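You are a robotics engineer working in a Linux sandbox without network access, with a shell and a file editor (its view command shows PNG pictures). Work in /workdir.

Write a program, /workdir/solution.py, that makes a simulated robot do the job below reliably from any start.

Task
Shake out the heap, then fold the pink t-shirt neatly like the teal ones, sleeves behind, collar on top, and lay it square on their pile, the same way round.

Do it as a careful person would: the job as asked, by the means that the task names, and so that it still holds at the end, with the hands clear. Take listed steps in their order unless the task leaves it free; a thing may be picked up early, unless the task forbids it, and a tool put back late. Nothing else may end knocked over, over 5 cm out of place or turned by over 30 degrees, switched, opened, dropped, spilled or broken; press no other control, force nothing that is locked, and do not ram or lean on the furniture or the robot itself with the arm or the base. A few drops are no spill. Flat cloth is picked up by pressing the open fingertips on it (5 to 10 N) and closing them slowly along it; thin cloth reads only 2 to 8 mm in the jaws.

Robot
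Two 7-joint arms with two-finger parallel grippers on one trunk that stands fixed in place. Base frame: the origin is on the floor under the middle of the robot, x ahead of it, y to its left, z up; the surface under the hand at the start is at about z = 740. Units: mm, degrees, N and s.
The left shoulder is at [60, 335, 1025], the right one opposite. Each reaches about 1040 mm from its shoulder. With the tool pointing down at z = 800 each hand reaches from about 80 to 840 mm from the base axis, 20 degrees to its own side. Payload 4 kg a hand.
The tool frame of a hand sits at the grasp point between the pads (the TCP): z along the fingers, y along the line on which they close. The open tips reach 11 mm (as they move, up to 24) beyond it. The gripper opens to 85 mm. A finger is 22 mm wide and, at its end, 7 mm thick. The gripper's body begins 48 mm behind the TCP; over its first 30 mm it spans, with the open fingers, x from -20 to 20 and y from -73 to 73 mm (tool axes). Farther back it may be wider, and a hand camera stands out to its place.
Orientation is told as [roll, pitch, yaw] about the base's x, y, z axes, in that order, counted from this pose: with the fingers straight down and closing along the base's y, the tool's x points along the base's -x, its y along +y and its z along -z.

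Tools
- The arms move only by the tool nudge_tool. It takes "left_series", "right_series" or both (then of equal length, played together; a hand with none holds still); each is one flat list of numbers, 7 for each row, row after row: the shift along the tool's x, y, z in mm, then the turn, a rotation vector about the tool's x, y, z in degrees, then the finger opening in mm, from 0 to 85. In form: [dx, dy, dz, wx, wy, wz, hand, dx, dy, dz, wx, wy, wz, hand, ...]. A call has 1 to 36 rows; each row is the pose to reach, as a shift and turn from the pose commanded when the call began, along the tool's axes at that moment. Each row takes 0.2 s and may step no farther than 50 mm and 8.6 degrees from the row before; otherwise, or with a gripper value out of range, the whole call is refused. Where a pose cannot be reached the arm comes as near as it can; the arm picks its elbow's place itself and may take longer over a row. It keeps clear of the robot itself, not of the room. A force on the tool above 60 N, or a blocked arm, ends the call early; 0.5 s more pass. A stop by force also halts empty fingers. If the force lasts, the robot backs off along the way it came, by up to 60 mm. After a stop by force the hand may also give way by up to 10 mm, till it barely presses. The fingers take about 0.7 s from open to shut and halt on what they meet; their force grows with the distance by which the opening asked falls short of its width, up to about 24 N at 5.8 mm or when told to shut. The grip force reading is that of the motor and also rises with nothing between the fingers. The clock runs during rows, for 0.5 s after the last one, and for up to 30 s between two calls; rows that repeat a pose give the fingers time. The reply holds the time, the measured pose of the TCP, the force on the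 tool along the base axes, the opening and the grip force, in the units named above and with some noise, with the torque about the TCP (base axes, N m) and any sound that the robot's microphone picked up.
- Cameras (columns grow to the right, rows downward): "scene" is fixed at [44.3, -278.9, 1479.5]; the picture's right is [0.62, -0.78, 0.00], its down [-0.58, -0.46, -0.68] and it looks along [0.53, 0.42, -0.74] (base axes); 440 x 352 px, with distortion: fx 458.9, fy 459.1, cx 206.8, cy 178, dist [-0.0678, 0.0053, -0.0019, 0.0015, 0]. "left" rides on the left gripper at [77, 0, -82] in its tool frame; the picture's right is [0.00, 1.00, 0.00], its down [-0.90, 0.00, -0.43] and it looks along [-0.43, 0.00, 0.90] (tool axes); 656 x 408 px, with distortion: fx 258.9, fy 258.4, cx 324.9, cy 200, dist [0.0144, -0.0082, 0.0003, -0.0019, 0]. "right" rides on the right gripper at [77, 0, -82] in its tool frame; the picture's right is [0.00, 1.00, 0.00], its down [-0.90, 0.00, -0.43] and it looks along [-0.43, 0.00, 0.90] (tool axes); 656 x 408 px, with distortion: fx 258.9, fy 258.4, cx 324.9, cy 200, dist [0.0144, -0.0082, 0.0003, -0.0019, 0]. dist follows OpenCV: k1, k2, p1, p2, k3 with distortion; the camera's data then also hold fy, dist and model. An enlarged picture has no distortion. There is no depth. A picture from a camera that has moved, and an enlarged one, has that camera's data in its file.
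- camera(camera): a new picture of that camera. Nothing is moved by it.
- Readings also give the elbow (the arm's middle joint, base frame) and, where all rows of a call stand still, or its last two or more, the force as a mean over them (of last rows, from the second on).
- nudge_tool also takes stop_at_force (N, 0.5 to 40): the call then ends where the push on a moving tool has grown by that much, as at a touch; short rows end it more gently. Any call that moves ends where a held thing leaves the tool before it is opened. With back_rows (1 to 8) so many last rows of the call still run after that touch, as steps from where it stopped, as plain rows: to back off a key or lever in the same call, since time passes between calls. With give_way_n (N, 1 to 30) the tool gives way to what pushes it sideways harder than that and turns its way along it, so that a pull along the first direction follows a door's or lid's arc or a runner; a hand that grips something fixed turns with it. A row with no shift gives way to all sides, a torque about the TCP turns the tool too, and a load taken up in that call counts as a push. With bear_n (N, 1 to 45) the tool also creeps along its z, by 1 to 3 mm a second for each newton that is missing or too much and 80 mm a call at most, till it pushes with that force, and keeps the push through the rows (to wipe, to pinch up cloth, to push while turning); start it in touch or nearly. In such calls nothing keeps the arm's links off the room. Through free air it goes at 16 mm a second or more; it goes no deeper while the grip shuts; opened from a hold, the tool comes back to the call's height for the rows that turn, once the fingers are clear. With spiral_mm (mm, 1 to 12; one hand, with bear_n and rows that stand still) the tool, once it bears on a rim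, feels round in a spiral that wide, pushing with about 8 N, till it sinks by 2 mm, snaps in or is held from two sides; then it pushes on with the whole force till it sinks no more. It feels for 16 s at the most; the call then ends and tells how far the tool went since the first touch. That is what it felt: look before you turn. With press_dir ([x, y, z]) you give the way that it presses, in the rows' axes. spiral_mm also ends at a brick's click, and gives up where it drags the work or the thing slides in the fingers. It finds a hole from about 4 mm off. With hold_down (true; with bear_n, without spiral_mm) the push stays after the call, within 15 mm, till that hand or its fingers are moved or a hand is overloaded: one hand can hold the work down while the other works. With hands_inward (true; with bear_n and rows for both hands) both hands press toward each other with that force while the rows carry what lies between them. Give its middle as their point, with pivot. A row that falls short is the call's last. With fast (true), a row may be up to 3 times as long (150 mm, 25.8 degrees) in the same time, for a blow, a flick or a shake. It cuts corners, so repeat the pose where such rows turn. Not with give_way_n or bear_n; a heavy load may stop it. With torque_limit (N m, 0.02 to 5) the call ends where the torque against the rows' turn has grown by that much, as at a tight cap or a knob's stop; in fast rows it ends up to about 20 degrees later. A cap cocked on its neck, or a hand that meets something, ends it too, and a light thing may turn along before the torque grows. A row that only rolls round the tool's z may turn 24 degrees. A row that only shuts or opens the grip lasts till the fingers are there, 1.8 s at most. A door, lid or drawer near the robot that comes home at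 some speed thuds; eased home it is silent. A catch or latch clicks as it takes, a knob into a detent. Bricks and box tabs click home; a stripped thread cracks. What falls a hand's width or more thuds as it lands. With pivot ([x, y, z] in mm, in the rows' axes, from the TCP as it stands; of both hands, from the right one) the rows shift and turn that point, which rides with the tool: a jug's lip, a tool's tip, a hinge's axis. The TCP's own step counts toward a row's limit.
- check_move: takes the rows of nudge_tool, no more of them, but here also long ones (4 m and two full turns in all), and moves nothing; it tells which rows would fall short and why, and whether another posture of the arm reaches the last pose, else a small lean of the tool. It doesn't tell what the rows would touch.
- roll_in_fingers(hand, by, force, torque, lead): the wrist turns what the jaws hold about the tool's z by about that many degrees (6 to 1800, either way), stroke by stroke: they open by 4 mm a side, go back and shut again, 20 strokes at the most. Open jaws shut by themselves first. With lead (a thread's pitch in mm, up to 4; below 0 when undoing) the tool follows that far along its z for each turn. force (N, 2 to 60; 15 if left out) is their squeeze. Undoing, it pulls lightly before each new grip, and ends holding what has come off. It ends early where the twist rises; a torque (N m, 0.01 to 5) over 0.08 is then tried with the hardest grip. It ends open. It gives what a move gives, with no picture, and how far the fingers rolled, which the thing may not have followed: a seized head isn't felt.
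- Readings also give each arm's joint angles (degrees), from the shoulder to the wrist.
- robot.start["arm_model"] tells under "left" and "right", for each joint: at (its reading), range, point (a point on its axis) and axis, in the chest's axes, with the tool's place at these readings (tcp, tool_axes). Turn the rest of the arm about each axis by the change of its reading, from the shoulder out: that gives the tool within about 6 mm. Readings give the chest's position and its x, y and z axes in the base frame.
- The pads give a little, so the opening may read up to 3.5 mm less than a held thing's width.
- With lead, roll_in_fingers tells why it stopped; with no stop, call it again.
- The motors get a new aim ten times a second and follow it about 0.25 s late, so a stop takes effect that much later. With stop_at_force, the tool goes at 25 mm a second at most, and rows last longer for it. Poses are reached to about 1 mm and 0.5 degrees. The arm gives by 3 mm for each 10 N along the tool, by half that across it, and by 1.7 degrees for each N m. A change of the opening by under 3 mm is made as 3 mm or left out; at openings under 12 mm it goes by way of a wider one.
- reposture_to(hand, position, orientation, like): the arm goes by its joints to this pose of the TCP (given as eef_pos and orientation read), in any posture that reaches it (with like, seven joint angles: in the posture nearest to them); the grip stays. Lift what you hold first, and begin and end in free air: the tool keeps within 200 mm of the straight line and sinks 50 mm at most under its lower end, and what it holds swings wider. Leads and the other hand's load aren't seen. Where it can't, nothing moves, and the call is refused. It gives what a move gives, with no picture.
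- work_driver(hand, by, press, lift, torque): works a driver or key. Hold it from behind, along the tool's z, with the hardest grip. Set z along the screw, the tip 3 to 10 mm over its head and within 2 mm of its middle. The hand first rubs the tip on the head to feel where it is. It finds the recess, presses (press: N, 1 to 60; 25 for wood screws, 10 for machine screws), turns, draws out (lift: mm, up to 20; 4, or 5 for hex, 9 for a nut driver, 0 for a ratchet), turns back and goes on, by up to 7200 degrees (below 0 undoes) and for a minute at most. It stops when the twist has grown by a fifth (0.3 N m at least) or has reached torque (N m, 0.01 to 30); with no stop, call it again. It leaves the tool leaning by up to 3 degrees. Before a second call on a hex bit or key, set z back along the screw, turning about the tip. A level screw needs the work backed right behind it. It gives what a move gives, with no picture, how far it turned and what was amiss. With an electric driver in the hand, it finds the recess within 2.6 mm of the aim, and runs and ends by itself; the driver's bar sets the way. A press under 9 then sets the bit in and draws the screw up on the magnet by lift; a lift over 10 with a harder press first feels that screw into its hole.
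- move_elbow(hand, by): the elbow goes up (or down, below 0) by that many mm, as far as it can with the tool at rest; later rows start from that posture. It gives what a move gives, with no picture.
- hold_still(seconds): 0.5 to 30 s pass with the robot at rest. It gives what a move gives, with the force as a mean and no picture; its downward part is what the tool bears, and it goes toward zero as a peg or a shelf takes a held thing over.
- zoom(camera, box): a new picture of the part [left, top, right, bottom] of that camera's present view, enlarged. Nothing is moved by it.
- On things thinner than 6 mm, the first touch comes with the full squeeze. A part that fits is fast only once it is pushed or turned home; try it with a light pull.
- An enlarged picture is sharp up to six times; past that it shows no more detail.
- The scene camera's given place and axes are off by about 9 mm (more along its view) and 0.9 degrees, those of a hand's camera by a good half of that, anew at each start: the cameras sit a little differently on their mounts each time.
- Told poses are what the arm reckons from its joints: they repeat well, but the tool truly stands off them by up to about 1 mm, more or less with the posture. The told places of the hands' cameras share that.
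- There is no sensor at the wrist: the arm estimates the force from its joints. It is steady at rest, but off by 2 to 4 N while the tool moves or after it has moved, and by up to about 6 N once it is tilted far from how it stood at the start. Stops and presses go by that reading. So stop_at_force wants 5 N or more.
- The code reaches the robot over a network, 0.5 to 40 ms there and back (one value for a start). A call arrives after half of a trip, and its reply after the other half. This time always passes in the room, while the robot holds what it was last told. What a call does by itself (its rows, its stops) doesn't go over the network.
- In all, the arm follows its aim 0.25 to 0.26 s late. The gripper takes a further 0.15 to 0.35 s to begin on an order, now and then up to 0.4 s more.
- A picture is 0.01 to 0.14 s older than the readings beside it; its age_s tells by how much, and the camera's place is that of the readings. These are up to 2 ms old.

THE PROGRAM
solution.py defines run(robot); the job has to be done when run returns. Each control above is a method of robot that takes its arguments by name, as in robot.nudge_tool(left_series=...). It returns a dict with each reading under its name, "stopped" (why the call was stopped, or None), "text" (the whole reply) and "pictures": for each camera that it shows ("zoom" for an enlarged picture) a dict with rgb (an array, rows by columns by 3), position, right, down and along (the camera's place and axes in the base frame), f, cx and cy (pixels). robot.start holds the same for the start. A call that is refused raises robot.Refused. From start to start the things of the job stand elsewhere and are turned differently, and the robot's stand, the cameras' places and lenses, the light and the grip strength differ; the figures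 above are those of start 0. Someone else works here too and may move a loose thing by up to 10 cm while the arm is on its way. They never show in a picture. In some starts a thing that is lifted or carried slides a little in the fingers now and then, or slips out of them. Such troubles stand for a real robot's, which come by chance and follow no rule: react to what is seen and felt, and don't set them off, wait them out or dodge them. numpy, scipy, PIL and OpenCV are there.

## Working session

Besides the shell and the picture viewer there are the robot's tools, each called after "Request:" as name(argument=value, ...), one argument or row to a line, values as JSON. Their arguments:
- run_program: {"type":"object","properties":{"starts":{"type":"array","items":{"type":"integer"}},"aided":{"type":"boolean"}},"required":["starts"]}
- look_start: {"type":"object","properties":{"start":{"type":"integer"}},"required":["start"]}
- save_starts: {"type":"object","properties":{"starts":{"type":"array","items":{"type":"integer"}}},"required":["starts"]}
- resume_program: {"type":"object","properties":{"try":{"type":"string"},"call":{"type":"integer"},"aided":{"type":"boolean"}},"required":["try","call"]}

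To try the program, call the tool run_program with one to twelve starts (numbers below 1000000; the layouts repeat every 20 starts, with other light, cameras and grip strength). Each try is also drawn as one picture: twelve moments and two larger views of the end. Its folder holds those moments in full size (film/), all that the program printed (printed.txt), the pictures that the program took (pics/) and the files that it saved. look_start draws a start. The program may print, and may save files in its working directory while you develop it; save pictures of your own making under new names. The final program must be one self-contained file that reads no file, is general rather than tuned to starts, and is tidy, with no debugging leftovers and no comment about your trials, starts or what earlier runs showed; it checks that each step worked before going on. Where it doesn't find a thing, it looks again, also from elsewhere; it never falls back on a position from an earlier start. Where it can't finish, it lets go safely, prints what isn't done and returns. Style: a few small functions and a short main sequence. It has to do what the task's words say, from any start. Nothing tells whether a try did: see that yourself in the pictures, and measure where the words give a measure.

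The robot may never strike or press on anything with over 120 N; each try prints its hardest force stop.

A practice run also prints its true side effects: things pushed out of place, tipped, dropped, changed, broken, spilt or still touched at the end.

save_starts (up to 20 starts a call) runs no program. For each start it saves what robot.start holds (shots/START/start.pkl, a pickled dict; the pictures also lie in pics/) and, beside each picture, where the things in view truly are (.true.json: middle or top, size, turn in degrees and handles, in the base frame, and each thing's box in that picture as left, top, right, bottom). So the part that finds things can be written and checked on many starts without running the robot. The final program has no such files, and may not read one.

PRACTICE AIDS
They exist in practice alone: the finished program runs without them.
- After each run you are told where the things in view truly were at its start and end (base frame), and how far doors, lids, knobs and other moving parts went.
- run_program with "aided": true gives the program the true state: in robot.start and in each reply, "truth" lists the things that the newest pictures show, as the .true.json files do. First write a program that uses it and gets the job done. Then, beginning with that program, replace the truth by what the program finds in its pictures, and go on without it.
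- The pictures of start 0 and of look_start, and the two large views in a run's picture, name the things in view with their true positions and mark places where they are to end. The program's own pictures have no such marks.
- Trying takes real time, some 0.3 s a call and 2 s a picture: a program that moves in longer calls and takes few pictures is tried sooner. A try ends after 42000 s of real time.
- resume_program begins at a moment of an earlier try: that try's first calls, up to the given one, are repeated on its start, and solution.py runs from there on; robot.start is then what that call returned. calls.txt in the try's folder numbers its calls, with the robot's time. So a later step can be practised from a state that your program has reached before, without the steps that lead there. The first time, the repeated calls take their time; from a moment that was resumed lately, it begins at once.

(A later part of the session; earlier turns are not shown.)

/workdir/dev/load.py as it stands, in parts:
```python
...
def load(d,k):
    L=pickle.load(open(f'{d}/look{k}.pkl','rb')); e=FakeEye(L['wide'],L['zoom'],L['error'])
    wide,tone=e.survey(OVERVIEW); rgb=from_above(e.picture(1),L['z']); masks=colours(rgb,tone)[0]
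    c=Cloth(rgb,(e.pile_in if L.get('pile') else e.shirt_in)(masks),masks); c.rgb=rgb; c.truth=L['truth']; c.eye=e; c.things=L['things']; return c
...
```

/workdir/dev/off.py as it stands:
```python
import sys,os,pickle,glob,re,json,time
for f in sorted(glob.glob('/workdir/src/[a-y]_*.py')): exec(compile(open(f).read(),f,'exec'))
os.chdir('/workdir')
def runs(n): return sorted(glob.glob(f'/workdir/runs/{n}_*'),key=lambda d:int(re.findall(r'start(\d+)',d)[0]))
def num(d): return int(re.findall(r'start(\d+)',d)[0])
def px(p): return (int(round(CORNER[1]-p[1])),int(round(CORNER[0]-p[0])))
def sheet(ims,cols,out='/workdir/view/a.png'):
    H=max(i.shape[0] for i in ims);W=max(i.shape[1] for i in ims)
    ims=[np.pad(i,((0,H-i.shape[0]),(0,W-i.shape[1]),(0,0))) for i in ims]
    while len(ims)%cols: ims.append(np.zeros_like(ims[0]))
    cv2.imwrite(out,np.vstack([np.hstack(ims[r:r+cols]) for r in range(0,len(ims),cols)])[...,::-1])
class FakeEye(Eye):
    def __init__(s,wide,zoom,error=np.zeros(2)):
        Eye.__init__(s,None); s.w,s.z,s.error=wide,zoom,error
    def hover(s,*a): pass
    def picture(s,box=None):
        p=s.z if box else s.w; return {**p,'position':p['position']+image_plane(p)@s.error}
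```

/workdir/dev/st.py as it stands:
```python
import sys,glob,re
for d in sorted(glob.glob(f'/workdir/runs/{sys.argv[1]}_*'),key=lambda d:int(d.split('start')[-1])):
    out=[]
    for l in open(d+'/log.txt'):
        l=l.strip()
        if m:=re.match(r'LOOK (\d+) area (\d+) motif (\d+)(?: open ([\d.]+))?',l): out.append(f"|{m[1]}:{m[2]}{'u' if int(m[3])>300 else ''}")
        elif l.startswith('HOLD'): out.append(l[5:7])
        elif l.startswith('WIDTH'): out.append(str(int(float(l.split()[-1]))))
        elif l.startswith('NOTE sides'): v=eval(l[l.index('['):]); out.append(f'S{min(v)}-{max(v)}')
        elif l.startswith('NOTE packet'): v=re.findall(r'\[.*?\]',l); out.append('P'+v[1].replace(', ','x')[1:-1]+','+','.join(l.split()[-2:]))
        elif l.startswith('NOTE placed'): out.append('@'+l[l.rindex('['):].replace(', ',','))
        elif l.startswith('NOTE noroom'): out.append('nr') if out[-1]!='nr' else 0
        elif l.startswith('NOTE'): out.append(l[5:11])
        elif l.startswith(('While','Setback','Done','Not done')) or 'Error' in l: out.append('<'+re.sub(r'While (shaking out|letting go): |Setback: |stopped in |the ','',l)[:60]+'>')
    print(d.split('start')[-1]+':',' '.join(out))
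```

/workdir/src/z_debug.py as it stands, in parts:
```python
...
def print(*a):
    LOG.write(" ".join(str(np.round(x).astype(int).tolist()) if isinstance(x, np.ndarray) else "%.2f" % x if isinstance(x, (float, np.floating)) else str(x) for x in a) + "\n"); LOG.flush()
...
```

```bash
cd /workdir; cat src/e_shake.py src/f_fold.py src/g_main.py src/z_debug.py
```

```text
# ---------------------------------------------------------------- shaking out

def bearing(p):
    """Of two places, the one with the larger bearing is the left hand's, or the arms would cross."""
    return heading(p + [250, 0])


def by_bearing(tips):
    return sorted(tips, key=lambda tip: -bearing(tip[0]))


def tip_near(cloth, place):
    return min(tips_of(cloth), key=lambda tip: norm(tip[0] - place) + 200 * tip[2])


def promising_tips(cloth, places):
    """The one or two corners to take next, given where the hands last let go of the shirt."""
    def best(score):
        return max(tips_of(cloth), key=lambda tip: score(tip[0]) - 200 * tip[2])

    if not places:
        return [best(lambda p: norm(p - cloth.centre))]
    held = [tip_near(cloth, place) for place in places]
    if len(places) == 1:
        far = best(lambda p: norm(p - places[0]))
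        return [far, held[0]] if norm(far[0] - held[0][0]) > 440 else [far]
    across = unit(left_of(places[0] - places[1]))
    across *= np.sign((cloth.centre - places[0]) @ across)
    deep = best(lambda p: (p - places[0]) @ across)
    if (deep[0] - places[0]) @ across > 330 and cloth.area > 90000:
        return [best(lambda p: p @ (across + 0.7 * side * left_of(across))) for side in (1, -1)]
    mate = min(held, key=lambda tip: norm(tip[0] - deep[0]) + 1000 * (norm(tip[0] - deep[0]) < 230))
    return [deep, mate] if norm(mate[0] - deep[0]) >= 230 and (deep[0] - places[0]) @ across > 150 else [deep]


def tip_grips(cloth, tips):
    """Scoop grips for one corner, or for two (the left hand's first) with the jaws square to the line between them."""
    if len(tips) == 1:
        p, outward, _ = tips[0]
        return {"right" if p[1] < 150 else "left": (p - 27 * outward, outward)}
    across = unit(left_of(tips[0][0] - tips[1][0]))
    across *= np.sign((tips[0][0] - cloth.centre) @ across) or 1
    return {h: (p - 17 * outward - 15 * across, across) for h, (p, outward, _) in zip(HANDS, tips)}


def shoulder_grip(cloth, frame, side):
    """A grip on the shoulder's edge, narrow where the collar points away, since it would flop over between wide grips."""
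    for out in (115, 105, 125, 95) if abs(frame.turn) < 110 else (155, 145, 135, 125, 110):
        start = frame((290, side * out))
        top = to_edge(cloth, start, frame.ahead)
        grip = start + (top - 26) * frame.ahead
        if -24 < 290 + top - (447 - 0.41 * out) < 32 and sample(cloth.depth, grip) > 15:
            return grip, frame.ahead
    outline = frame.local(cloth.outline) * [1, side]
    return cloth.outline[np.argmax(outline[:, 0] - 0.8 * abs(outline[:, 1] - 140))] - 24 * frame.ahead - 12 * side * frame.left, frame.ahead


def offers(cloth, frame, holds, places):
    """Ways to take the shirt next, the most promising first, as (kind of hold, grips)."""
    face, last, held = 1 if cloth.face_up else -1, holds[-1] if len(places) == 2 else None, [tip_near(cloth, p) for p in places]
    if last == "turn":
        yield "hem", tip_grips(cloth, held[::-1])
    promising, hem = promising_tips(cloth, places), find_hem(cloth, 1 if last == "tips" and cloth.area > 88000 else 0)
    if not hem and last == "hem" and holds[-2:] != ["hem"] * 2:
        hem = held
    if not hem and last == "shoulders" and cloth.area > 100000 and len(promising) == 2:
        hem = promising
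    guess = hem and frame_by_hem(cloth, hem)
    if not frame and guess and (abs(guess.turn) < (110 if cloth.area > 120000 else 50) or last == "shoulders"):
        frame = guess
    if frame:
        shoulders = {h: shoulder_grip(cloth, frame, SIDE[h] * face) for h in HANDS}
        if bearing(shoulders["left"][0]) > bearing(shoulders["right"][0]) - 3 and holds[-3:] != ["shoulders"] * 3:
            yield "shoulders", shoulders
    if hem and holds[-3:] != ["hem"] * 3:
        grips = tip_grips(cloth, by_bearing(hem))
        wrong_way = guess and face * (grips["left"][0] - grips["right"][0]) @ left_of(grips["left"][1]) > 0
        if wrong_way and abs(bearing(hem[0][0]) - bearing(hem[1][0])) < 6:
            yield "hem", dict(left=grips["right"], right=grips["left"])
        yield "turn" if wrong_way and "turn" not in holds[-2:] else "hem", grips
    if frame and bearing(shoulders["left"][0]) < bearing(shoulders["right"][0]):
        yield "shoulders", dict(left=shoulders["right"], right=shoulders["left"])
    yield "tips", tip_grips(cloth, by_bearing(promising))
    edges = [(p, unit(p - cloth.centre), 0) for p in cloth.outline[::60]]
    for tip in promising + sorted(tips_of(cloth), key=lambda tip: -norm(tip[0] - cloth.centre)) + edges:
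        yield "tips", tip_grips(cloth, [tip])


def take_hold(arms, eye, cloth, choices, missed):
    """Takes the first choice that leaves the hands room and has not been missed twice, else any part; gives its kind."""
    for hold, grips in choices:
        places = [grip[0] for grip in grips.values()]
        if sum(all(min(norm(p - q) for q in miss) < 30 for p in places) for miss in missed) >= 2:
            continue
        if len(places) == 2 and norm(places[0] - places[1]) < 180:
            continue
        with suppress(NoRoom):
            grips = with_stances(eye, grips, 46)
            missed.append(places)
            scoop(arms, grips, 46)
            return hold if len(grips) == 2 else "one"
    inside = GRID[cloth.depth > 0.6 * cloth.depth.max()]
    missed.append([inside[len(missed) * 997 % len(inside)]])
    pluck(arms, missed[-1][0])
    return "one"


def shake_out(arms, eye):
    """Shakes the shirt and lays it down again till it lies flat on its face; gives its view and its frame."""
    holds, places, missed = [], [], []
    for _ in range(24):
        try:
            cloth = eye.shirt()
            body = frame_by_body(cloth)
            if body and ready_to_fold(cloth, body, max(holds.count("shoulders") - 1, 0)):
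                return cloth, body
            hold = take_hold(arms, eye, cloth, offers(cloth, frame_by_collar(cloth) or body, holds, places), missed)
            places = []
            places = spread_out(arms, eye, hold) if hold != "one" else trail_out(arms, eye, next(filter(arms.holds, HANDS)))
            holds, missed = holds + [hold], []
        except Setback as why:
            print("While shaking out:", why)
            places = put_down(arms, eye) or places
    raise Setback("the shirt would not lie flat")


# ---------------------------------------------------------------- folding and stacking

def turn_over(arms, moves):
    """Carries the held edge over a peak and lets it slide out; moves is {hand: (shift, height at the end, tilt of the jaws)}."""
    keys = [{} for _ in range(19)]
    for h, (shift, height, tilt) in moves.items():
        (yaw, pitch, roll), length, way = arms.pose[h][3:6], norm(shift), np.append(unit(shift), 0)
        tip, last_roll = arms.pose[h][:3] + 24 * arms.axes[h][:, 2], -tilt * np.sign(arms.axes[h][:, 1] @ way)
        swing, peak = wrapped(2 * (yaw + 90 - heading(shift))) / 2, max(length / 2, 68)
        path = [(peak * t ** 1.4, (peak - 4) * t, 0, 0) for t in np.linspace(0, 1, 7)[1:]]
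        path += [(peak + (length - peak) * t, peak - 4 + (height + 4 - peak) * t, 0, t) for t in np.linspace(0, 1, 7)[1:]]
        path += [(length + on, height + up, 22, 1) for on, up in ((0.5, 1), (1, 2), (3, 4), (16, 14), (32, 42), (30, 72))]
        for key, (on, up, grip, turned) in zip(keys, path + [(length / 3, 120, 22, 0)]):
            angles = dict(yaw=yaw - 1.6 * swing * min(on / length, 1), pitch=pitch, roll=roll + turned * (last_roll - roll))
            p = tip + on * way + [0, 0, up] - 24 * rot(**angles)[:, 2]
            key[h] = at(p, p[2], grip=grip, **angles)
    arms.go(*keys[:12], step=49)
    peek(arms)
    with suppress(NoRoom):
        arms.go(*keys[12:], step=49)


def fold_side(arms, eye, cloth, frame, side, width):
    """Folds one side with its sleeve onto the back, along a line half of `width` from the middle."""
    outward = side * frame.left
    near = "left" if outward[1] > 0 else "right"
    edges = {near: sleeve_tip(cloth, frame, side), OTHER[near]: (55, to_edge(cloth, frame((55, 0)), outward))}
    grips = {h: (frame((along, side * (out - 24))), outward) for h, (along, out) in edges.items()}
    grips = with_stances(eye, grips, 42, 72, 270)
    scoop(arms, grips, 42)
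    shifts = {h: (width + 4 - 2 * abs(frame.local(grip[0])[1])) * outward for h, grip in grips.items()}
    turn_over(arms, {near: (shifts[near], 18, 0), OTHER[near]: (shifts[OTHER[near]], 15, 20)})


def check_sides(eye, frame, folded, width):
    """Looks at the shirt again and checks the creases on the folded sides; gives its view and its frame."""
    cloth, points = eye.shirt(frame((300, 0))), pattern(*BODY)
    points = points[np.all([side * points[:, 1] < width / 2 - 15 for side in folded], axis=0)]
    frame, misfit = fit_outline(cloth.depth, points, [frame])
    edges = [to_edge(cloth, frame((along, 0)), side * frame.left) for side in folded for along in range(30, 390, 25)]
    print("NOTE sides", misfit, np.array(edges))
    if misfit > 0.45 or max(abs(np.array(edges) - width / 2)) > 22:
        raise Setback("a side did not fold straight")
    return cloth, frame


def side_by_side(middle, outward, half_width, turn, yaw, pitch):
    """Grips on either side of `middle` for hands that face along `turn` and mirror each other."""
    return {h: (middle + SIDE[h] * half_width * towards(turn + 90), outward, turn + SIDE[h] * yaw, pitch) for h in HANDS}


def across_strip(cloth, frame, along):
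    """The middle of the folded strip at `along`, and half of its width there."""
    left, right = (to_edge(cloth, frame((along, 0)), side * frame.left) for side in (1, -1))
    return frame((along, (left - right) / 2)), (left + right) / 2


def fold_in_half(arms, cloth, frame):
    """Lays the shoulders on the hem, which brings the collar on top; gives the frame at the hem's middle."""
    along = 200 + to_edge(cloth, frame((200, 0)), frame.ahead) - 44
    (shoulders, half_width), (hem, _) = across_strip(cloth, frame, along), across_strip(cloth, frame, 20)
    turn = wrapped(frame.turn + 180)
    scoop(arms, side_by_side(shoulders, frame.ahead, half_width - 23, turn, 270, -8), 62, 4)
    turn_over(arms, {h: (hem - shoulders, 18, 0) for h in HANDS})
    return Frame(hem - 20 * frame.ahead, turn)


def check_packet(cloth, turn, size):
    """Checks that the folded shirt is square, face up and of the given size; gives the frame at its middle and its size."""
    box, own_size = box_of(cloth, turn)
    stray = (abs(box.local(cloth.outline)) - own_size / 2).max()
    print("NOTE packet", box.origin, box.turn, own_size, size, stray, cloth.area / own_size.prod())
    if not cloth.face_up or max(abs(own_size - size)) > 21 or stray > 12 or cloth.area < 0.87 * own_size.prod():
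        raise Setback("the shirt is not folded neatly")
    return box, own_size


def fold(arms, eye, cloth, frame, size):
    """Folds the flat shirt to the given size; gives where the packet should lie."""
    for folded in ([1], [1, -1]):
        fold_side(arms, eye, cloth, frame, folded[-1], size[1])
        cloth, frame = check_sides(eye, frame, folded, size[1])
    return fold_in_half(arms, cloth, frame)


def carry_packet(arms, box, along, level, goal, goal_level):
    """Lifts the folded shirt by its collar's end and lays it down with its middle at `goal`."""
    scoop(arms, side_by_side(box((along, 0)), box.ahead, 62, box.turn, 90, 36), 80, 8, level)
    peek(arms)
    middle, turn, width = span(arms)
    arms.go(*[abreast(arms, middle - back * box.ahead, level + z, turn, width) for back, z in ((30, 120), (90, 185), (150, 220))])
    way = [(-207, 160), (-192, 145), (-102, 135), (-42, 100), (-10, 60), (0, 41)]
    keys = [abreast(arms, goal((along + 6 + ahead, 0)), goal_level + z, goal.turn, width) for ahead, z in way]
    for h in HANDS:
        keys[0][h].update(roll=0, z=PILE_TOP + 165)
    arms.go(keys[0])
    arms.go(*keys[1:])
    peek(arms)
    let_go(arms, HANDS, goal.ahead, 35)


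def stack(arms, eye, hem, pile, size):
    """Lays the folded shirt square on the pile; where it comes to lie askew, takes it off and tries again."""
    for attempt in range(3):
        pile, _ = box_of(eye.pile(pile.origin), pile.turn)
        packet, own_size = check_packet(eye.shirt(hem((-90, 0)), TABLE + 12), hem.turn, size)
        along = min(packet.local(hem.origin)[0], own_size[0] / 2 - 8 * attempt) - 44
        carry_packet(arms, packet, along, TABLE, pile, PILE_TOP)
        placed, own_size = check_packet(eye.shirt(pile.origin, PILE_TOP + 10), pile.turn, size)
        corners = pile.local(placed(mirrored([(1, 1), (-1, 1)]) * own_size / 2))
        print("NOTE placed", pile.origin, pile.turn, pile.local(placed.origin), placed.turn - pile.turn, abs(abs(corners) - size / 2).max(), eye.pile_shows)
        if abs(abs(corners) - size / 2).max() < 21 and not eye.pile_shows:
            return
        if attempt < 2:
            carry_packet(arms, placed, own_size[0] / 2 - 55, PILE_TOP + 3, packet, TABLE)
    raise Setback("the shirt does not lie square on the pile")


def run(robot):
    arms = Arms(robot)
    eye, pile = Eye(arms), None
    for _ in range(4):
        try:
            if pile is None:
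                eye.calibrate()
                pile, size = box_of(eye.pile(OVERVIEW + [0, 330]), 0)
            cloth, frame = shake_out(arms, eye)
            hem = fold(arms, eye, cloth, frame, size)
            stack(arms, eye, hem, pile, size)
            print("Done: the shirt lies folded on the pile.")
            return
        except Setback as why:
            print("Setback:", why)
            put_down(arms, eye)
    print("Not done: the shirt does not lie neatly folded on the pile.")


import time, pickle
LOG = open("log.txt", "w")
def print(*a):
    LOG.write(" ".join(str(np.round(x).astype(int).tolist()) if isinstance(x, np.ndarray) else "%.2f" % x if isinstance(x, (float, np.floating)) else str(x) for x in a) + "\n"); LOG.flush()
ints = lambda v: [int(round(x)) for x in v]


class Spy:
    def __init__(self, robot):
        self.r, self.start, self.Refused, self.clock, self.n = robot, robot.start, robot.Refused, robot.start["clock"], 0
        self.truth, self.pics, self.things = None, {}, {}
        self.note(robot.start)

    def note(self, r):
        for t in r.get("truth", []):
            self.things[t["name"] + (str(int(t["centre"][2] > 770)) if "teal" in t["name"] else "")] = t
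            if t["name"].startswith("pink"): self.truth = t

    def __getattr__(self, name):
        def call(**k):
            t0 = time.time(); self.n += 1
            try:
                r = getattr(self.r, name)(**k)
            except self.Refused as e:
                print("  #%d" % self.n, name, "REFUSED", str(e)[:200]); self.n -= 1; raise
            self.note(r)
            if name in ("camera", "zoom"): self.pics[name] = list(r["pictures"].values())[0]
            hs = [h for h in HANDS if h + "_series" in k or k.get("hand") == h]
            odd = [l[:170] for l in r["text"].split("\n") if "reach" in l or "sound" in l or "hear" in l]
            if hs:
                print("  #%d" % self.n, name[:3], "t%.0f+%.1f" % (r["clock"], r["clock"] - self.clock), "real%.0f" % (time.time() - t0), ("STOP " + r["stopped"][:110]) if r["stopped"] else "", *odd,
                      *["%s%s w%.1f F%s e%d q7=%d" % (h[0], ints(r[h + "_eef_pos"]), r[h + "_gripper_width"], ints(r[h + "_ft_force"]), r[h + "_elbow"][1], r[h + "_joint angles"][6]) for h in hs])
            self.clock = r.get("clock", self.clock)
            return r
        return call


NLOOK = [0]
_find = Eye.find
def find(self, pick, spot, z):
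    c = _find(self, pick, spot, z); spy = self.arms.robot; NLOOK[0] += 1; t = spy.truth
    pickle.dump(dict(wide=spy.pics["camera"], zoom=spy.pics["zoom"], error=self.error, truth=t, things=spy.things, z=z, pile=pick == self.pile_in,
                     taken=np.packbits(self.taken)), open("look%d.pkl" % NLOOK[0], "wb"))
    fix = lambda p: {**p, "position": p["position"] + image_plane(p) @ self.error}
    im, zm = from_above(fix(spy.pics["camera"]), z), from_above(fix(spy.pics["zoom"]), z)
    im = np.where(zm.min(-1, keepdims=True) > 12, zm, im)
    im = np.clip(im * (160 / np.median(im[c.mask].max(-1))), 0, 255).astype(np.uint8)
    im[abs(self.room) < 1.1] = (255, 0, 0)
    if t and spy.start.get("truth"):
        for k, p in enumerate(t["own_corners"] + [t["neck"]]):
            cv2.putText(im, "HhSsN"[k], (int(CORNER[1] - p[1]) - 7, int(CORNER[0] - p[0]) + 7), 0, 0.6, (255, 255, 0), 1)
        cv2.putText(im, "%.2f" % t["lies_open"], (400, 160), 0, 1.0, (255, 255, 0), 2)
        print("LOOK", NLOOK[0], "area", c.area // 1000, "motif", c.motif.sum(), "open", t["lies_open"], [ints(p) for p in t["own_corners"] + [t["neck"]]], [ints(p[:2]) for p in t["corners"]], t["top_z"])
    else:
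        print("LOOK", NLOOK[0], "area", c.area // 1000, "motif", c.motif.sum())
    SHOWN[:] = [im]; show([])
    return c
Eye.find = find
_take = take_hold
NHOLD, LIMIT = [0], 12
class Enough(Exception): pass
def take_hold(*a):
    NHOLD[0] += 1
    if NHOLD[0] > LIMIT: raise Enough
    h = _take(*a); print("HOLD", h); return h
_shake = shake_between_hands
def shake_between_hands(*a):
    w = _shake(*a); print("WIDTH x", w[0]); return w
SHOWN = []
def show(marks):
    im = SHOWN[0]
    for p, n in marks:
        a, b = (tuple(int(v) for v in (CORNER - q)[::-1]) for q in (p, p + 46 * n))
        cv2.line(im, a, b, (0, 255, 255), 3); cv2.circle(im, a, 5, (0, 255, 255), -1)
    cv2.imwrite("look%d.png" % NLOOK[0], im[100:760, 100:1120, ::-1])
_scoop = scoop
def scoop(arms, grips, *a, **k):
    print("SCOOP", *[x for h, g in grips.items() for x in (h, g[0], int(heading(g[1])), ints(g[2:]))])
    if SHOWN: show([g[:2] for g in grips.values()])
    return _scoop(arms, grips, *a, **k)
_with = with_stances
def with_stances(eye, grips, *a):
    try:
        return _with(eye, grips, *a)
    except NoRoom:
        print("NOTE noroom", *[g[0] for g in grips.values()]); raise
_pluck = pluck
def pluck(arms, p):
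    print("NOTE pluck", p); _pluck(arms, p)
NPEEK = [0]
def peek(arms):
    NPEEK[0] += 1
    ims = [cv2.resize(arms.robot.zoom(camera=h, box=[190, 130, 470, 340])["pictures"]["zoom"]["rgb"], (360, 270)) for h in HANDS]
    im = np.hstack(ims); cv2.imwrite("peek%d.png" % NPEEK[0], np.clip(im * (200 / np.percentile(im, 97)), 0, 255).astype(np.uint8)[..., ::-1])
_run = run
def run(robot):
    try:
        _run(Spy(robot))
    except Enough:
        print("NOTE enough")
    except Exception:
        import traceback; print(traceback.format_exc())
```

```bash
cd /workdir; python3 dev/st.py 027; cat dev/seq.py; cat dev/pol.py; cat dev/sides.py
```

```text
7: |1:39 |2:30 on |3:52u ti 470 |4:60u ti 380 |5:133 tu 251 |6:72 he 250 |7:114u sh 240 |8:124 sh 308 |9:142 sh 318 |10:151 |11:117 S93-101 |12:87 S92-106 |13:39 |14:43u P224x209,3.10,0.92 <shirt is not folded neatly> |15:44u <jaws closed on nothing> |16:44u on |17:44 on |18:51 ti 473 |19:81 enough
8: |1:39 |2:30 on |3:64 ti 470 |4:55 on |5:54 he 295 |6:131u tu 279 |7:86 he 295 |8:140u sh 240 |9:137 sh 298 |10:147 |11:122 S96-115 |12:88 S90-110 |13:38 |14:45u P220x239,3.86,0.86 <shirt is not folded neatly> |15:47u <jaws closed on nothing> |16:47u on |17:41 on |18:54 ti 470 |19:75 enough
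10: |1:36 |2:28 on |3:45 sh 240 |4:50 on |5:55u ti 470 |6:49u he 302 |7:121 he 295 |8:117u sh 240 |9:109 he 277 |10:114u sh 240 |11:110 he 295 |12:129u sh 240 |13:116 he 295 |14:132u enough
11: |1:38 |2:30 on |3:47u ti 411 |4:73u ti 300 |5:108 he 295 |6:120u sh 247 |7:131 sh 318 |8:135 sh 319 |9:128 he 295 |10:136u sh 252 |11:129 sh 308 |12:141 sh 318 |13:143 he 295 |14:147u enough
12: |1:39 |2:30 on |3:60 ti 441 |4:90 he 295 |5:130u sh 240 |6:117 he 295 |7:118u <jaws closed on nothing> |8:116u <jaws closed on nothing> |9:115u he 295 |10:124u sh 232 |11:108 he 295 |12:125u sh 240 |13:117 he 295 |14:124u enough
13: |1:38 |2:29 on |3:45u ti 449 |4:78u ti 320 |5:112 ti 253 |6:114u sh 251 |7:102 he 295 |8:133u sh 240 |9:126 sh 298 |10:135 sh 308 |11:139 he 295 |12:146u sh 240 |13:137 sh 318 |14:145 |15:114 S92-96 |16:80 S85-103 |17:38 |18:40u P211x207,2.41,0.92 |19:41u P230x201,5.32,0.90 @[-6,-3] 1.00 12.51 False <Done: shirt lies folded on pile.>
14: |1:38 |2:30 on |3:42u sh 251 |4:100 sh 232 |5:117 sh 288 |6:135 he 300 |7:145u <jaws closed on nothing> |8:143u sh 240 |9:131 sh 308 |10:143 |11:115 S94-101 |12:85 S94-106 |13:38 |14:42u P221x210,6.17,0.92 <shirt is not folded neatly> |15:43u on |16:40 on |17:60u ti 470 |18:91u sh 240 |19:135 enough
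15: |1:36 |2:28 on |3:54 ti 470 |4:71 he 295 |5:114u sh 211 |6:99 ti 232 |7:104u sh 242 |8:100 he 216 |9:107u sh 240 |10:118 he 280 |11:129u sh 240 |12:133 sh 308 |13:142 |14:105 S74-89 |15:72 S76-96 |16:36 |17:35u P217x178,2.85,0.93 |18:33u P207x180,1.76,0.91 @[-12,6] -1.00 19.00 False <Done: shirt lies folded on pile.>
16: |1:38 |2:29 on |3:55 ti 470 |4:74 he 295 |5:117u sh 248 |6:108 he 295 |7:148u sh 240 |8:142 |9:113 S96-101 |10:84 S93-104 |11:38 |12:42u P213x218,4.23,0.92 <shirt is not folded neatly> |13:43u on |14:44 on |15:62 ti 470 |16:103u sh 240 |17:135 sh 318 |18:146 |19:107 S73-96 |20:75 S71-98 |21:38 |22:36u P209x192,3.00,0.91 |23:37u P216x190,4.97,0.90 @[1,1] 2.00 8.67 False <Done: shirt lies folded on pile.>
17: |1:36 |2:28 on |3:44 sh 250 |4:82 he 295 |5:113u sh 240 |6:129 sh 308 |7:136 sh 318 |8:143 |9:110 S85-93 |10:75 S76-98 |11:37 |12:36u P214x185,3.33,0.93 |13:36u P215x182,3.34,0.92 @[-8,1] 0.50 9.92 False <Done: shirt lies folded on pile.>
18: |1:39 |2:30 on |3:59 sh 274 |4:92 ti 284 |5:94u he 295 |6:127 tu 295 |7:88 he 295 |8:140u sh 238 |9:129 sh 300 |10:137 sh 318 |11:147 |12:119 S100-113 |13:85 S91-114 |14:39 |15:41u P217x211,4.11,0.92 <shirt is not folded neatly> |16:42u <jaws closed on nothing> |17:42u on |18:60 on |19:74 enough
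19: |1:38 |2:30 on |3:53 ti 451 |4:83u ti 314 |5:115 he 267 |6:124u sh 263 |7:119 he 295 |8:141u sh 240 |9:133 sh 308 |10:143 |11:111 S86-96 |12:77 S75-103 |13:37 |14:37u P211x195,3.22,0.90 |15:38u P227x191,2.96,0.89 @[1,1] -3.00 9.03 False <Done: shirt lies folded on pile.>
# seq.py RUN starts first last scale
import sys,glob,re,cv2,numpy as np,os
run,starts,a,b,sc=sys.argv[1],sys.argv[2].split(','),int(sys.argv[3]),int(sys.argv[4]),float(sys.argv[5])
per=int(sys.argv[6]) if len(sys.argv)>6 else b-a+1
ims=[]
for s in starts:
    d=f'/workdir/runs/{run}_start{s}'; lab={}; k=0
    for l in open(d+'/log.txt'):
        if m:=re.match(r'LOOK (\d+)',l): k=int(m[1]); lab[k]=''
        elif l.startswith('HOLD'): lab[k]+=l[5:7]
        elif l.startswith('While'): lab[k]+='!'
    for k in range(a,b+1):
        f=f'{d}/look{k}.png'
        im=cv2.imread(f)[50:660,300:980] if os.path.exists(f) else np.zeros((610,680,3),np.uint8)
        im=cv2.resize(im,None,fx=sc,fy=sc,interpolation=cv2.INTER_AREA); cv2.putText(im,f'{s}:{k} {lab.get(k,"")}',(2,12),0,.45,(255,255,255),1); ims.append(im)
while len(ims)%per: ims.append(np.zeros_like(ims[0]))
cv2.imwrite('/workdir/view/a.png',np.vstack([np.hstack(ims[i:i+per]) for i in range(0,len(ims),per)]))
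exec(open('/workdir/dev/load.py').read())
import re
run=sys.argv[1]; sel=sys.argv[2].split(','); sc=float(sys.argv[3]); only=len(sys.argv)>5; H={}
for d in runs(run):
    holds,places,k,last=[],[],0,{}
    for l in open(d+'/log.txt'):
        if m:=re.match(r'LOOK (\d+)',l): k=int(m[1]); H[num(d),k]=[list(holds),list(places),None]
        elif l.startswith('HOLD'): h=l.split()[1]; H[num(d),k][2]=h; holds.append(h); n=1 if h=='one' else 2; places=[]
        elif l.startswith('While sh'): n=1
        elif ' nud ' in l and holds and not places and re.search(r'w2[34]\.',l):
            places=[np.array(eval(m))[:2]+[34,0] for m in re.findall(r'[lr](\[[-\d, ]+\]) w2',l)]
ims=[]
for key,c in cached(run):
    if str(key[1]) not in sel or key[2]<3 or c.area<70000 or (key[1],key[2]) not in H: continue
    holds,places,was=H[key[1],key[2]]; body=frame_by_body(c)
    im=c.rgb.copy()
    if body and ready_to_fold(c,body,max(holds.count('shoulders')-1,0)): hold='FLAT'
    else:
        hold,g=next(o for o in offers(c,frame_by_collar(c) or body,holds,places) if len(o[1])==1 or norm(o[1]['left'][0]-o[1]['right'][0])>180)
        for h,(p,n) in g.items():
            a,b=(tuple(int(v) for v in (CORNER-q)[::-1]) for q in (p,p+46*n)); col=(255,255,0) if h=='left' else (0,255,255); cv2.line(im,a,b,col,5); cv2.circle(im,a,10,col,-1)
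        if len(g)==1: hold='one'
    if only and hold==was and hold!='tips': continue
    im=cv2.resize(crop(c,im,290),None,fx=sc,fy=sc,interpolation=cv2.INTER_AREA); cv2.putText(im,f'{key[1]}:{key[2]} {holds[-1][:2] if holds else ""}>{hold[:2]}',(2,11),0,.42,(255,255,255),1); ims.append(im)
sheet(ims,int(sys.argv[4]))
import sys,glob,re,numpy as np
for run in sys.argv[1:]:
  for d in sorted(glob.glob(f'/workdir/runs/{run}_*'),key=lambda d:int(d.split('start')[-1])):
    L=open(d+'/log.txt').read().split('\n'); n=0
    for i,l in enumerate(L):
        if l.startswith('NOTE sides'):
            j=max(k for k in range(i) if L[k].startswith('SCOOP')); v=eval(l[l.index('['):]); first=len(v)==15; v=v[-15:]
            g=re.findall(r'(left|right) (\[.*?\]) (-?\d+) (\[.*?\])',L[j]); nud=[x for x in L[j:i] if ' nud ' in x and re.search(r' w\d\.',x)]
            W=[{h:(float(w),eval(F)[2]) for h,w,F in re.findall(r'([lr])\[[-\d, ]+\] w([\d.]+) F(\[.*?\])',x)} for x in nud[:2]]
            s=''
            for h,p,o,a in g:
                a=eval(a); s+=f" {h[0]}{eval(p)[0]},{eval(p)[1]} sw{(a[0]-int(o))%180-90} p{a[1]} w{W[0][h[0]][0]}>{W[-1][h[0]][0]} F{W[0][h[0]][1]} |"
            print(run,d.split('start')[-1],'R' if first else 'L',s,v[1::2])
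```

```bash
cd /workdir; python3 dev/seq.py 027 10 2 13 0.42 4; cp view/a.png view/s10.png; python3 dev/seq.py 027 11 2 13 0.42 4; cp view/a.png view/s11.png;  python3 dev/seq.py 027 12 2 13 0.42 4; cp view/a.png view/s12.png
```

```text
(no output)
```

View /workdir/view/s10.png

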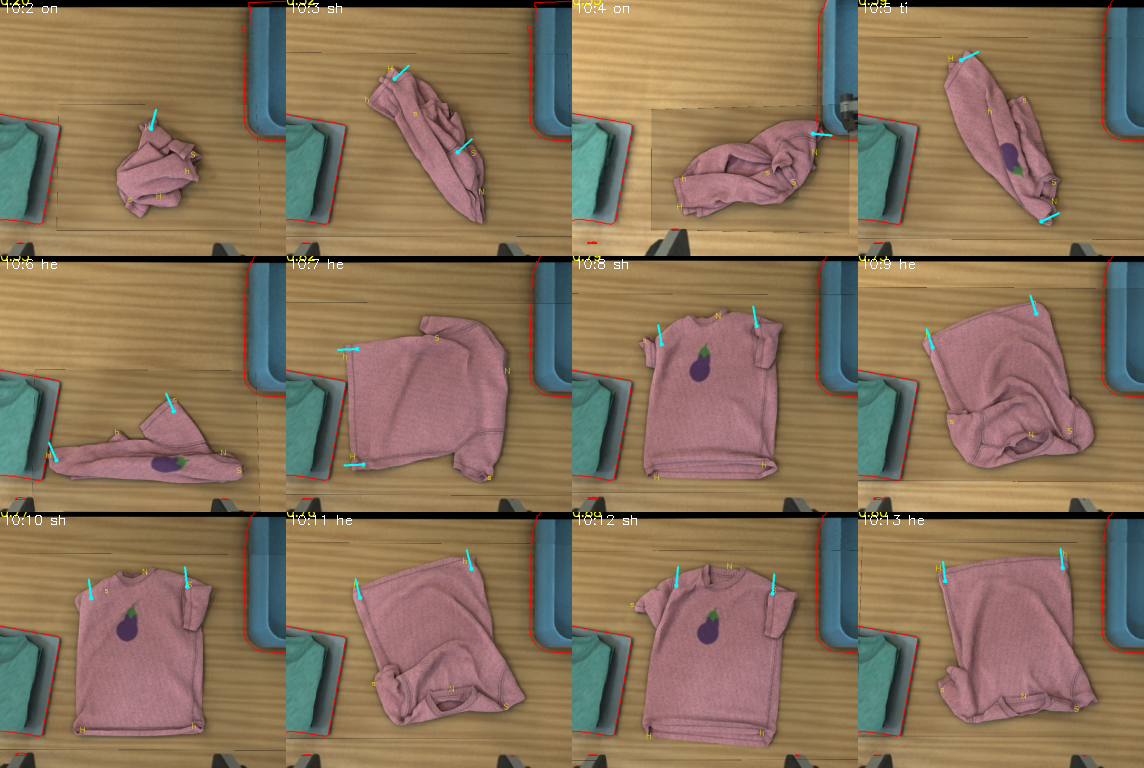

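View /workdir/view/s11.png

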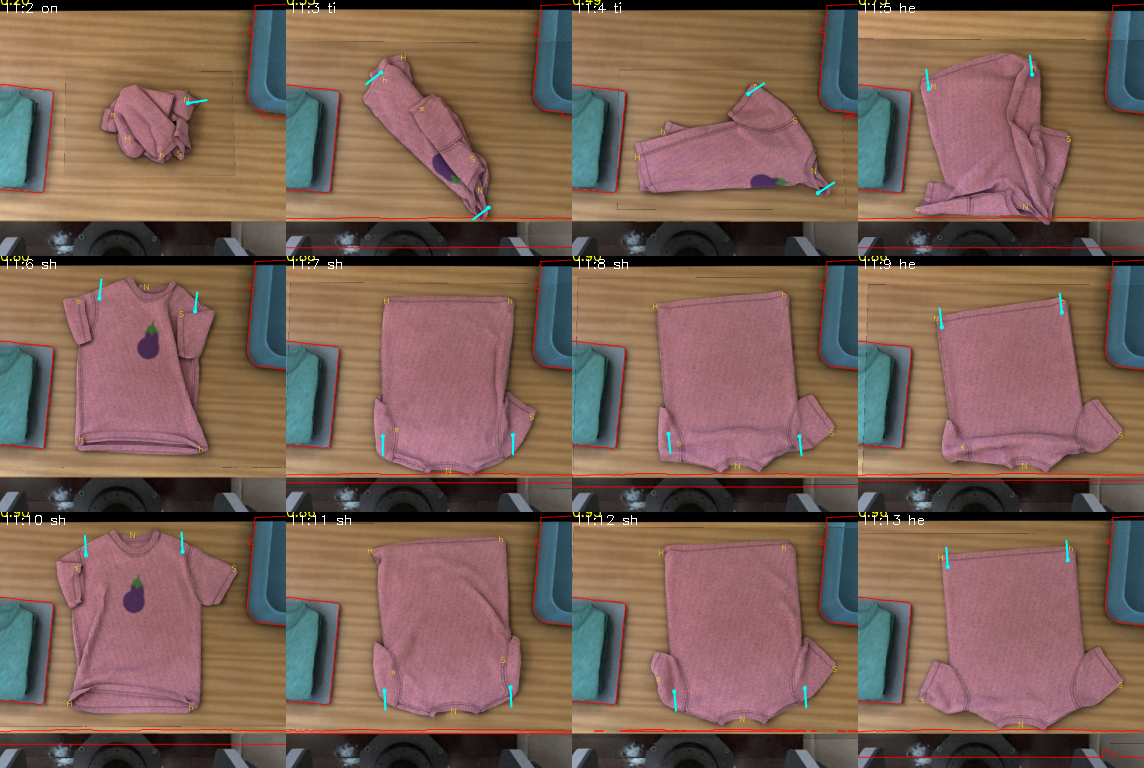

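View /workdir/view/s12.png

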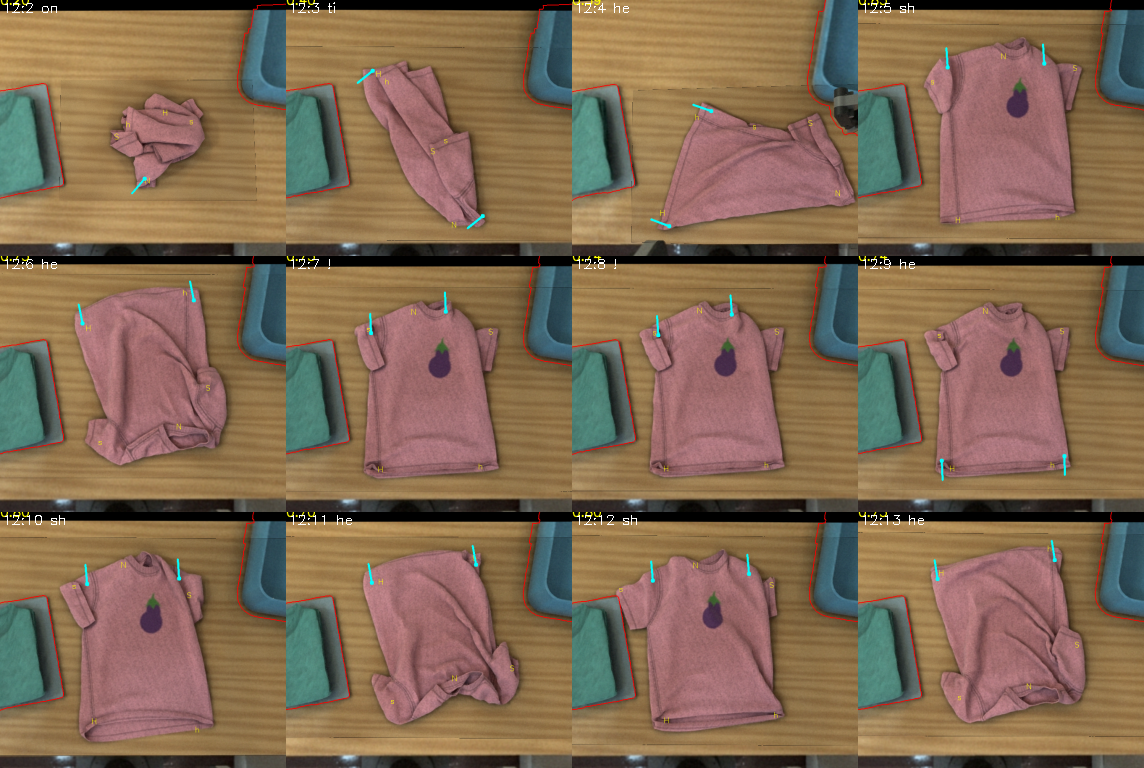

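```bash
cd /workdir; cat dev/load.py; cat dev/folds.py; python3 - <<'E'
import pickle
for s,k in ((13,19),(17,13),(19,15)):
    d=pickle.load(open(f'/workdir/runs/027_start{s}/look{k}.pkl','rb'))
    print(d['truth']); 
print([v for k,v in d['things'].items() if 'teal' in k])
E
ls runs/027_start13; python3 dev/sides.py 027
```

```text
exec(open('/workdir/dev/off.py').read())
def load(d,k):
    L=pickle.load(open(f'{d}/look{k}.pkl','rb')); e=FakeEye(L['wide'],L['zoom'],L['error'])
    wide,tone=e.survey(OVERVIEW); rgb=from_above(e.picture(1),L['z']); masks=colours(rgb,tone)[0]
    c=Cloth(rgb,(e.pile_in if L.get('pile') else e.shirt_in)(masks),masks); c.rgb=rgb; c.truth=L['truth']; c.eye=e; c.things=L['things']; return c
def crop(c,im,half=270):
    return window(im,c.centre,half)
def bright(c): return np.clip(c.rgb*(190/np.median(c.rgb[c.mask].max(-1))),0,255).astype(np.uint8)
def looks(run):
    for d in runs(run):
        for k in range(1,60):
            if os.path.exists(f'{d}/look{k}.pkl'): yield d,k
def cache(run):
    D={}
    for d,k in looks(run):
        c=load(d,k)
        D[run,num(d),k]=dict(rgb=cv2.imencode('.jpg',bright(c),[cv2.IMWRITE_JPEG_QUALITY,97])[1],**{n:np.packbits(getattr(c,n)) for n in ('mask','motif','leaf')},truth=c.truth)
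    pickle.dump(D,open(f'/workdir/dev/d{run}.pkl','wb'))
def cached(*rs):
    for r in rs:
        for key,e in pickle.load(open(f'/workdir/dev/d{r}.pkl','rb')).items():
            sh=GRID.shape[:2]; un=lambda b:np.unpackbits(b)[:sh[0]*sh[1]].reshape(sh)>0
            rgb=cv2.imdecode(e['rgb'],1); c=Cloth(rgb,un(e['mask']),dict(purple=un(e['motif']),green=un(e['leaf']))); c.rgb=rgb; c.truth=e['truth']; yield key,c
# folds.py RUN [starts] : flat, side 1, side 2, packet, placed
exec(open('/workdir/dev/load.py').read())
import re
ims=[]; S=int(sys.argv[3]) if len(sys.argv)>3 else 235
for d in runs(sys.argv[1]):
    if len(sys.argv)>2 and sys.argv[2]!='all' and str(num(d)) not in sys.argv[2].split(','): continue
    seqs=[];k=0;cur=None
    for l in open(d+'/log.txt'):
        if m:=re.match(r'LOOK (\d+)',l): k=int(m[1])
        elif l.startswith('HOLD'): cur=None
        elif l.startswith('NOTE sides'):
            if cur is None: cur=[k-1]; seqs.append(cur)
            cur.append(k)
        elif l.startswith('NOTE packet') and cur: cur.append(k)
    for ks in seqs:
        for i in range(5):
            if i>=len(ks): ims.append(np.zeros((S,S,3),np.uint8)); continue
            c=load(d,ks[i]); im=cv2.resize(crop(c,bright(c),250 if i<3 else 145),(S,S),interpolation=cv2.INTER_AREA)
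            z=c.truth["top_z"] if c.truth else 0
            cv2.putText(im,f'{num(d)}:{ks[i]} z{z:.0f}',(2,13),0,.45,(255,255,255),1); ims.append(im)
sheet(ims,5)
{'name': 'pink t-shirt', 'centre': [389.0, 340.0, 804.0], 'corners': [[280.0, 256.0, 796.0], [483.0, 242.0, 808.0], [506.0, 400.0, 805.0], [313.0, 440.0, 801.0]], 'top_z': 826.0, 'own_corners': [[471.0, 383.0, 796.0], [437.0, 272.0, 804.0], [408.0, 359.0, 795.0], [412.0, 427.0, 792.0]], 'lies_open': 0.28, 'neck': [490.0, 311.0, 791.0]}
{'name': 'pink t-shirt', 'centre': [464.0, 369.0, 805.0], 'corners': [[344.0, 312.0, 800.0], [533.0, 256.0, 806.0], [587.0, 412.0, 825.0], [401.0, 477.0, 803.0]], 'top_z': 828.0, 'own_corners': [[552.0, 360.0, 797.0], [514.0, 279.0, 807.0], [494.0, 384.0, 799.0], [499.0, 426.0, 800.0]], 'lies_open': 0.25, 'neck': [560.0, 342.0, 791.0]}
{'name': 'pink t-shirt', 'centre': [468.0, 240.0, 804.0], 'corners': [[371.0, 325.0, 803.0], [371.0, 143.0, 806.0], [565.0, 150.0, 808.0], [561.0, 325.0, 800.0]], 'top_z': 829.0, 'own_corners': [[548.0, 259.0, 806.0], [549.0, 191.0, 802.0], [499.0, 272.0, 817.0], [493.0, 283.0, 802.0]], 'lies_open': 0.27, 'neck': [561.0, 233.0, 792.0]}
[{'name': 'folded teal t-shirt', 'centre': [474.0, 236.0, 779.0], 'size': [189.0, 229.0, 21.0], 'yaw': -87.0, 'tilt': 0, 'foot_top_z': [769.0, 790.0]}, {'name': 'folded teal t-shirt', 'centre': [485.0, 241.0, 758.0], 'size': [189.0, 229.0, 21.0], 'yaw': -90.0, 'tilt': 0, 'foot_top_z': [746.0, 770.0]}]
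calls.txt
film
film.png
log.txt
look1.pkl
look1.png
look10.pkl
look10.png
look11.pkl
look11.png
look12.pkl
look12.png
look13.pkl
look13.png
look14.pkl
look14.png
look15.pkl
look15.png
look16.pkl
look16.png
look17.pkl
look17.png
look18.pkl
look18.png
look19.pkl
look19.png
look2.pkl
look2.png
look3.pkl
look3.png
look4.pkl
look4.png
look5.pkl
look5.png
look6.pkl
look6.png
look7.pkl
look7.png
look8.pkl
look8.png
look9.pkl
look9.png
peek1.png
peek2.png
peek3.png
peek4.png
peek5.png
pics
printed.txt
solution.py
027 7 R  r467,-249 sw-1 p18 w2.8>2.8 F11 | l708,-95 sw-11 p24 w2.4>2.4 F5 | [100, 100, 98, 96, 94, 93, 100]
027 7 L  l363,152 sw1 p6 w3.2>3.2 F11 | r632,171 sw1 p18 w2.4>2.4 F6 | [105, 106, 106, 105, 103, 103, 106]
027 8 R  r474,-307 sw-1 p18 w2.8>2.8 F8 | l702,-211 sw-21 p36 w2.4>2.4 F7 | [99, 96, 105, 112, 114, 115, 115]
027 8 L  l358,69 sw0 p6 w3.6>3.6 F12 | r646,60 sw0 p6 w2.4>2.4 F4 | [109, 110, 108, 104, 100, 100, 103]
027 13 R  r434,-279 sw0 p12 w1.9>1.9 F10 | l691,-148 sw-10 p30 w2.4>2.4 F4 | [94, 96, 95, 95, 95, 92, 93]
027 13 L  l375,156 sw0 p6 w2.4>2.4 F9 | r648,119 sw0 p12 w2.9>2.9 F5 | [95, 85, 90, 92, 92, 91, 94]
027 14 R  r431,-262 sw-1 p12 w2.4>2.4 F9 | l688,-160 sw-11 p30 w2.4>2.4 F4 | [100, 101, 100, 100, 98, 96, 94]
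027 14 L  l408,153 sw0 p6 w2.4>2.4 F9 | r660,113 sw0 p12 w2.4>2.4 F7 | [103, 98, 94, 99, 102, 99, 100]
027 15 R  r444,-300 sw0 p12 w2.3>2.3 F12 | l697,-167 sw-20 p30 w3.6>3.3 F5 | [77, 78, 78, 78, 78, 74, 86]
027 15 L  l381,114 sw1 p6 w2.6>3.3 F10 | r650,93 sw1 p12 w2.3>2.3 F7 | [96, 95, 94, 92, 92, 92, 93]
027 16 R  r443,-242 sw0 p12 w1.5>1.5 F6 | l695,-153 sw0 p30 w2.3>2.3 F4 | [98, 99, 100, 100, 100, 98, 97]
027 16 L  l427,151 sw1 p18 w1.9>1.9 F13 | r684,114 sw1 p18 w1.9>1.9 F5 | [103, 104, 103, 103, 98, 95, 94]
027 16 R  r409,-253 sw-11 p6 w2.3>2.3 F10 | l679,-167 sw-1 p30 w2.7>2.7 F4 | [74, 78, 78, 78, 77, 75, 90]
027 16 L  l419,143 sw1 p18 w2.7>2.7 F13 | r679,100 sw1 p18 w2.3>2.3 F4 | [94, 92, 92, 96, 97, 97, 98]
027 17 R  r440,-234 sw0 p12 w3.2>3.2 F10 | l687,-138 sw0 p30 w3.6>3.6 F5 | [85, 86, 86, 88, 89, 91, 93]
027 17 L  l398,178 sw0 p6 w2.8>2.8 F11 | r664,129 sw0 p18 w2.4>2.4 F5 | [98, 97, 98, 94, 94, 91, 92]
027 18 R  r458,-267 sw-1 p12 w2.4>2.4 F9 | l692,-163 sw-11 p30 w2.4>2.4 F4 | [101, 104, 107, 108, 108, 113, 109]
027 18 L  l377,146 sw0 p6 w2.4>2.4 F11 | r649,108 sw0 p12 w3.6>3.6 F5 | [92, 95, 96, 96, 96, 94, 95]
027 19 R  r453,-350 sw0 p18 w2.9>2.6 F10 | l697,-193 sw-20 p36 w3.2>2.9 F4 | [89, 94, 96, 95, 93, 92, 92]
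027 19 L  l370,48 sw0 p0 w2.9>2.9 F9 | r631,59 sw0 p6 w2.6>2.6 F6 | [101, 98, 96, 93, 87, 95, 100]
```

```bash
cd /workdir; python3 dev/folds.py 027 7,13,15,17,19 190
```

```text
(no output)
```

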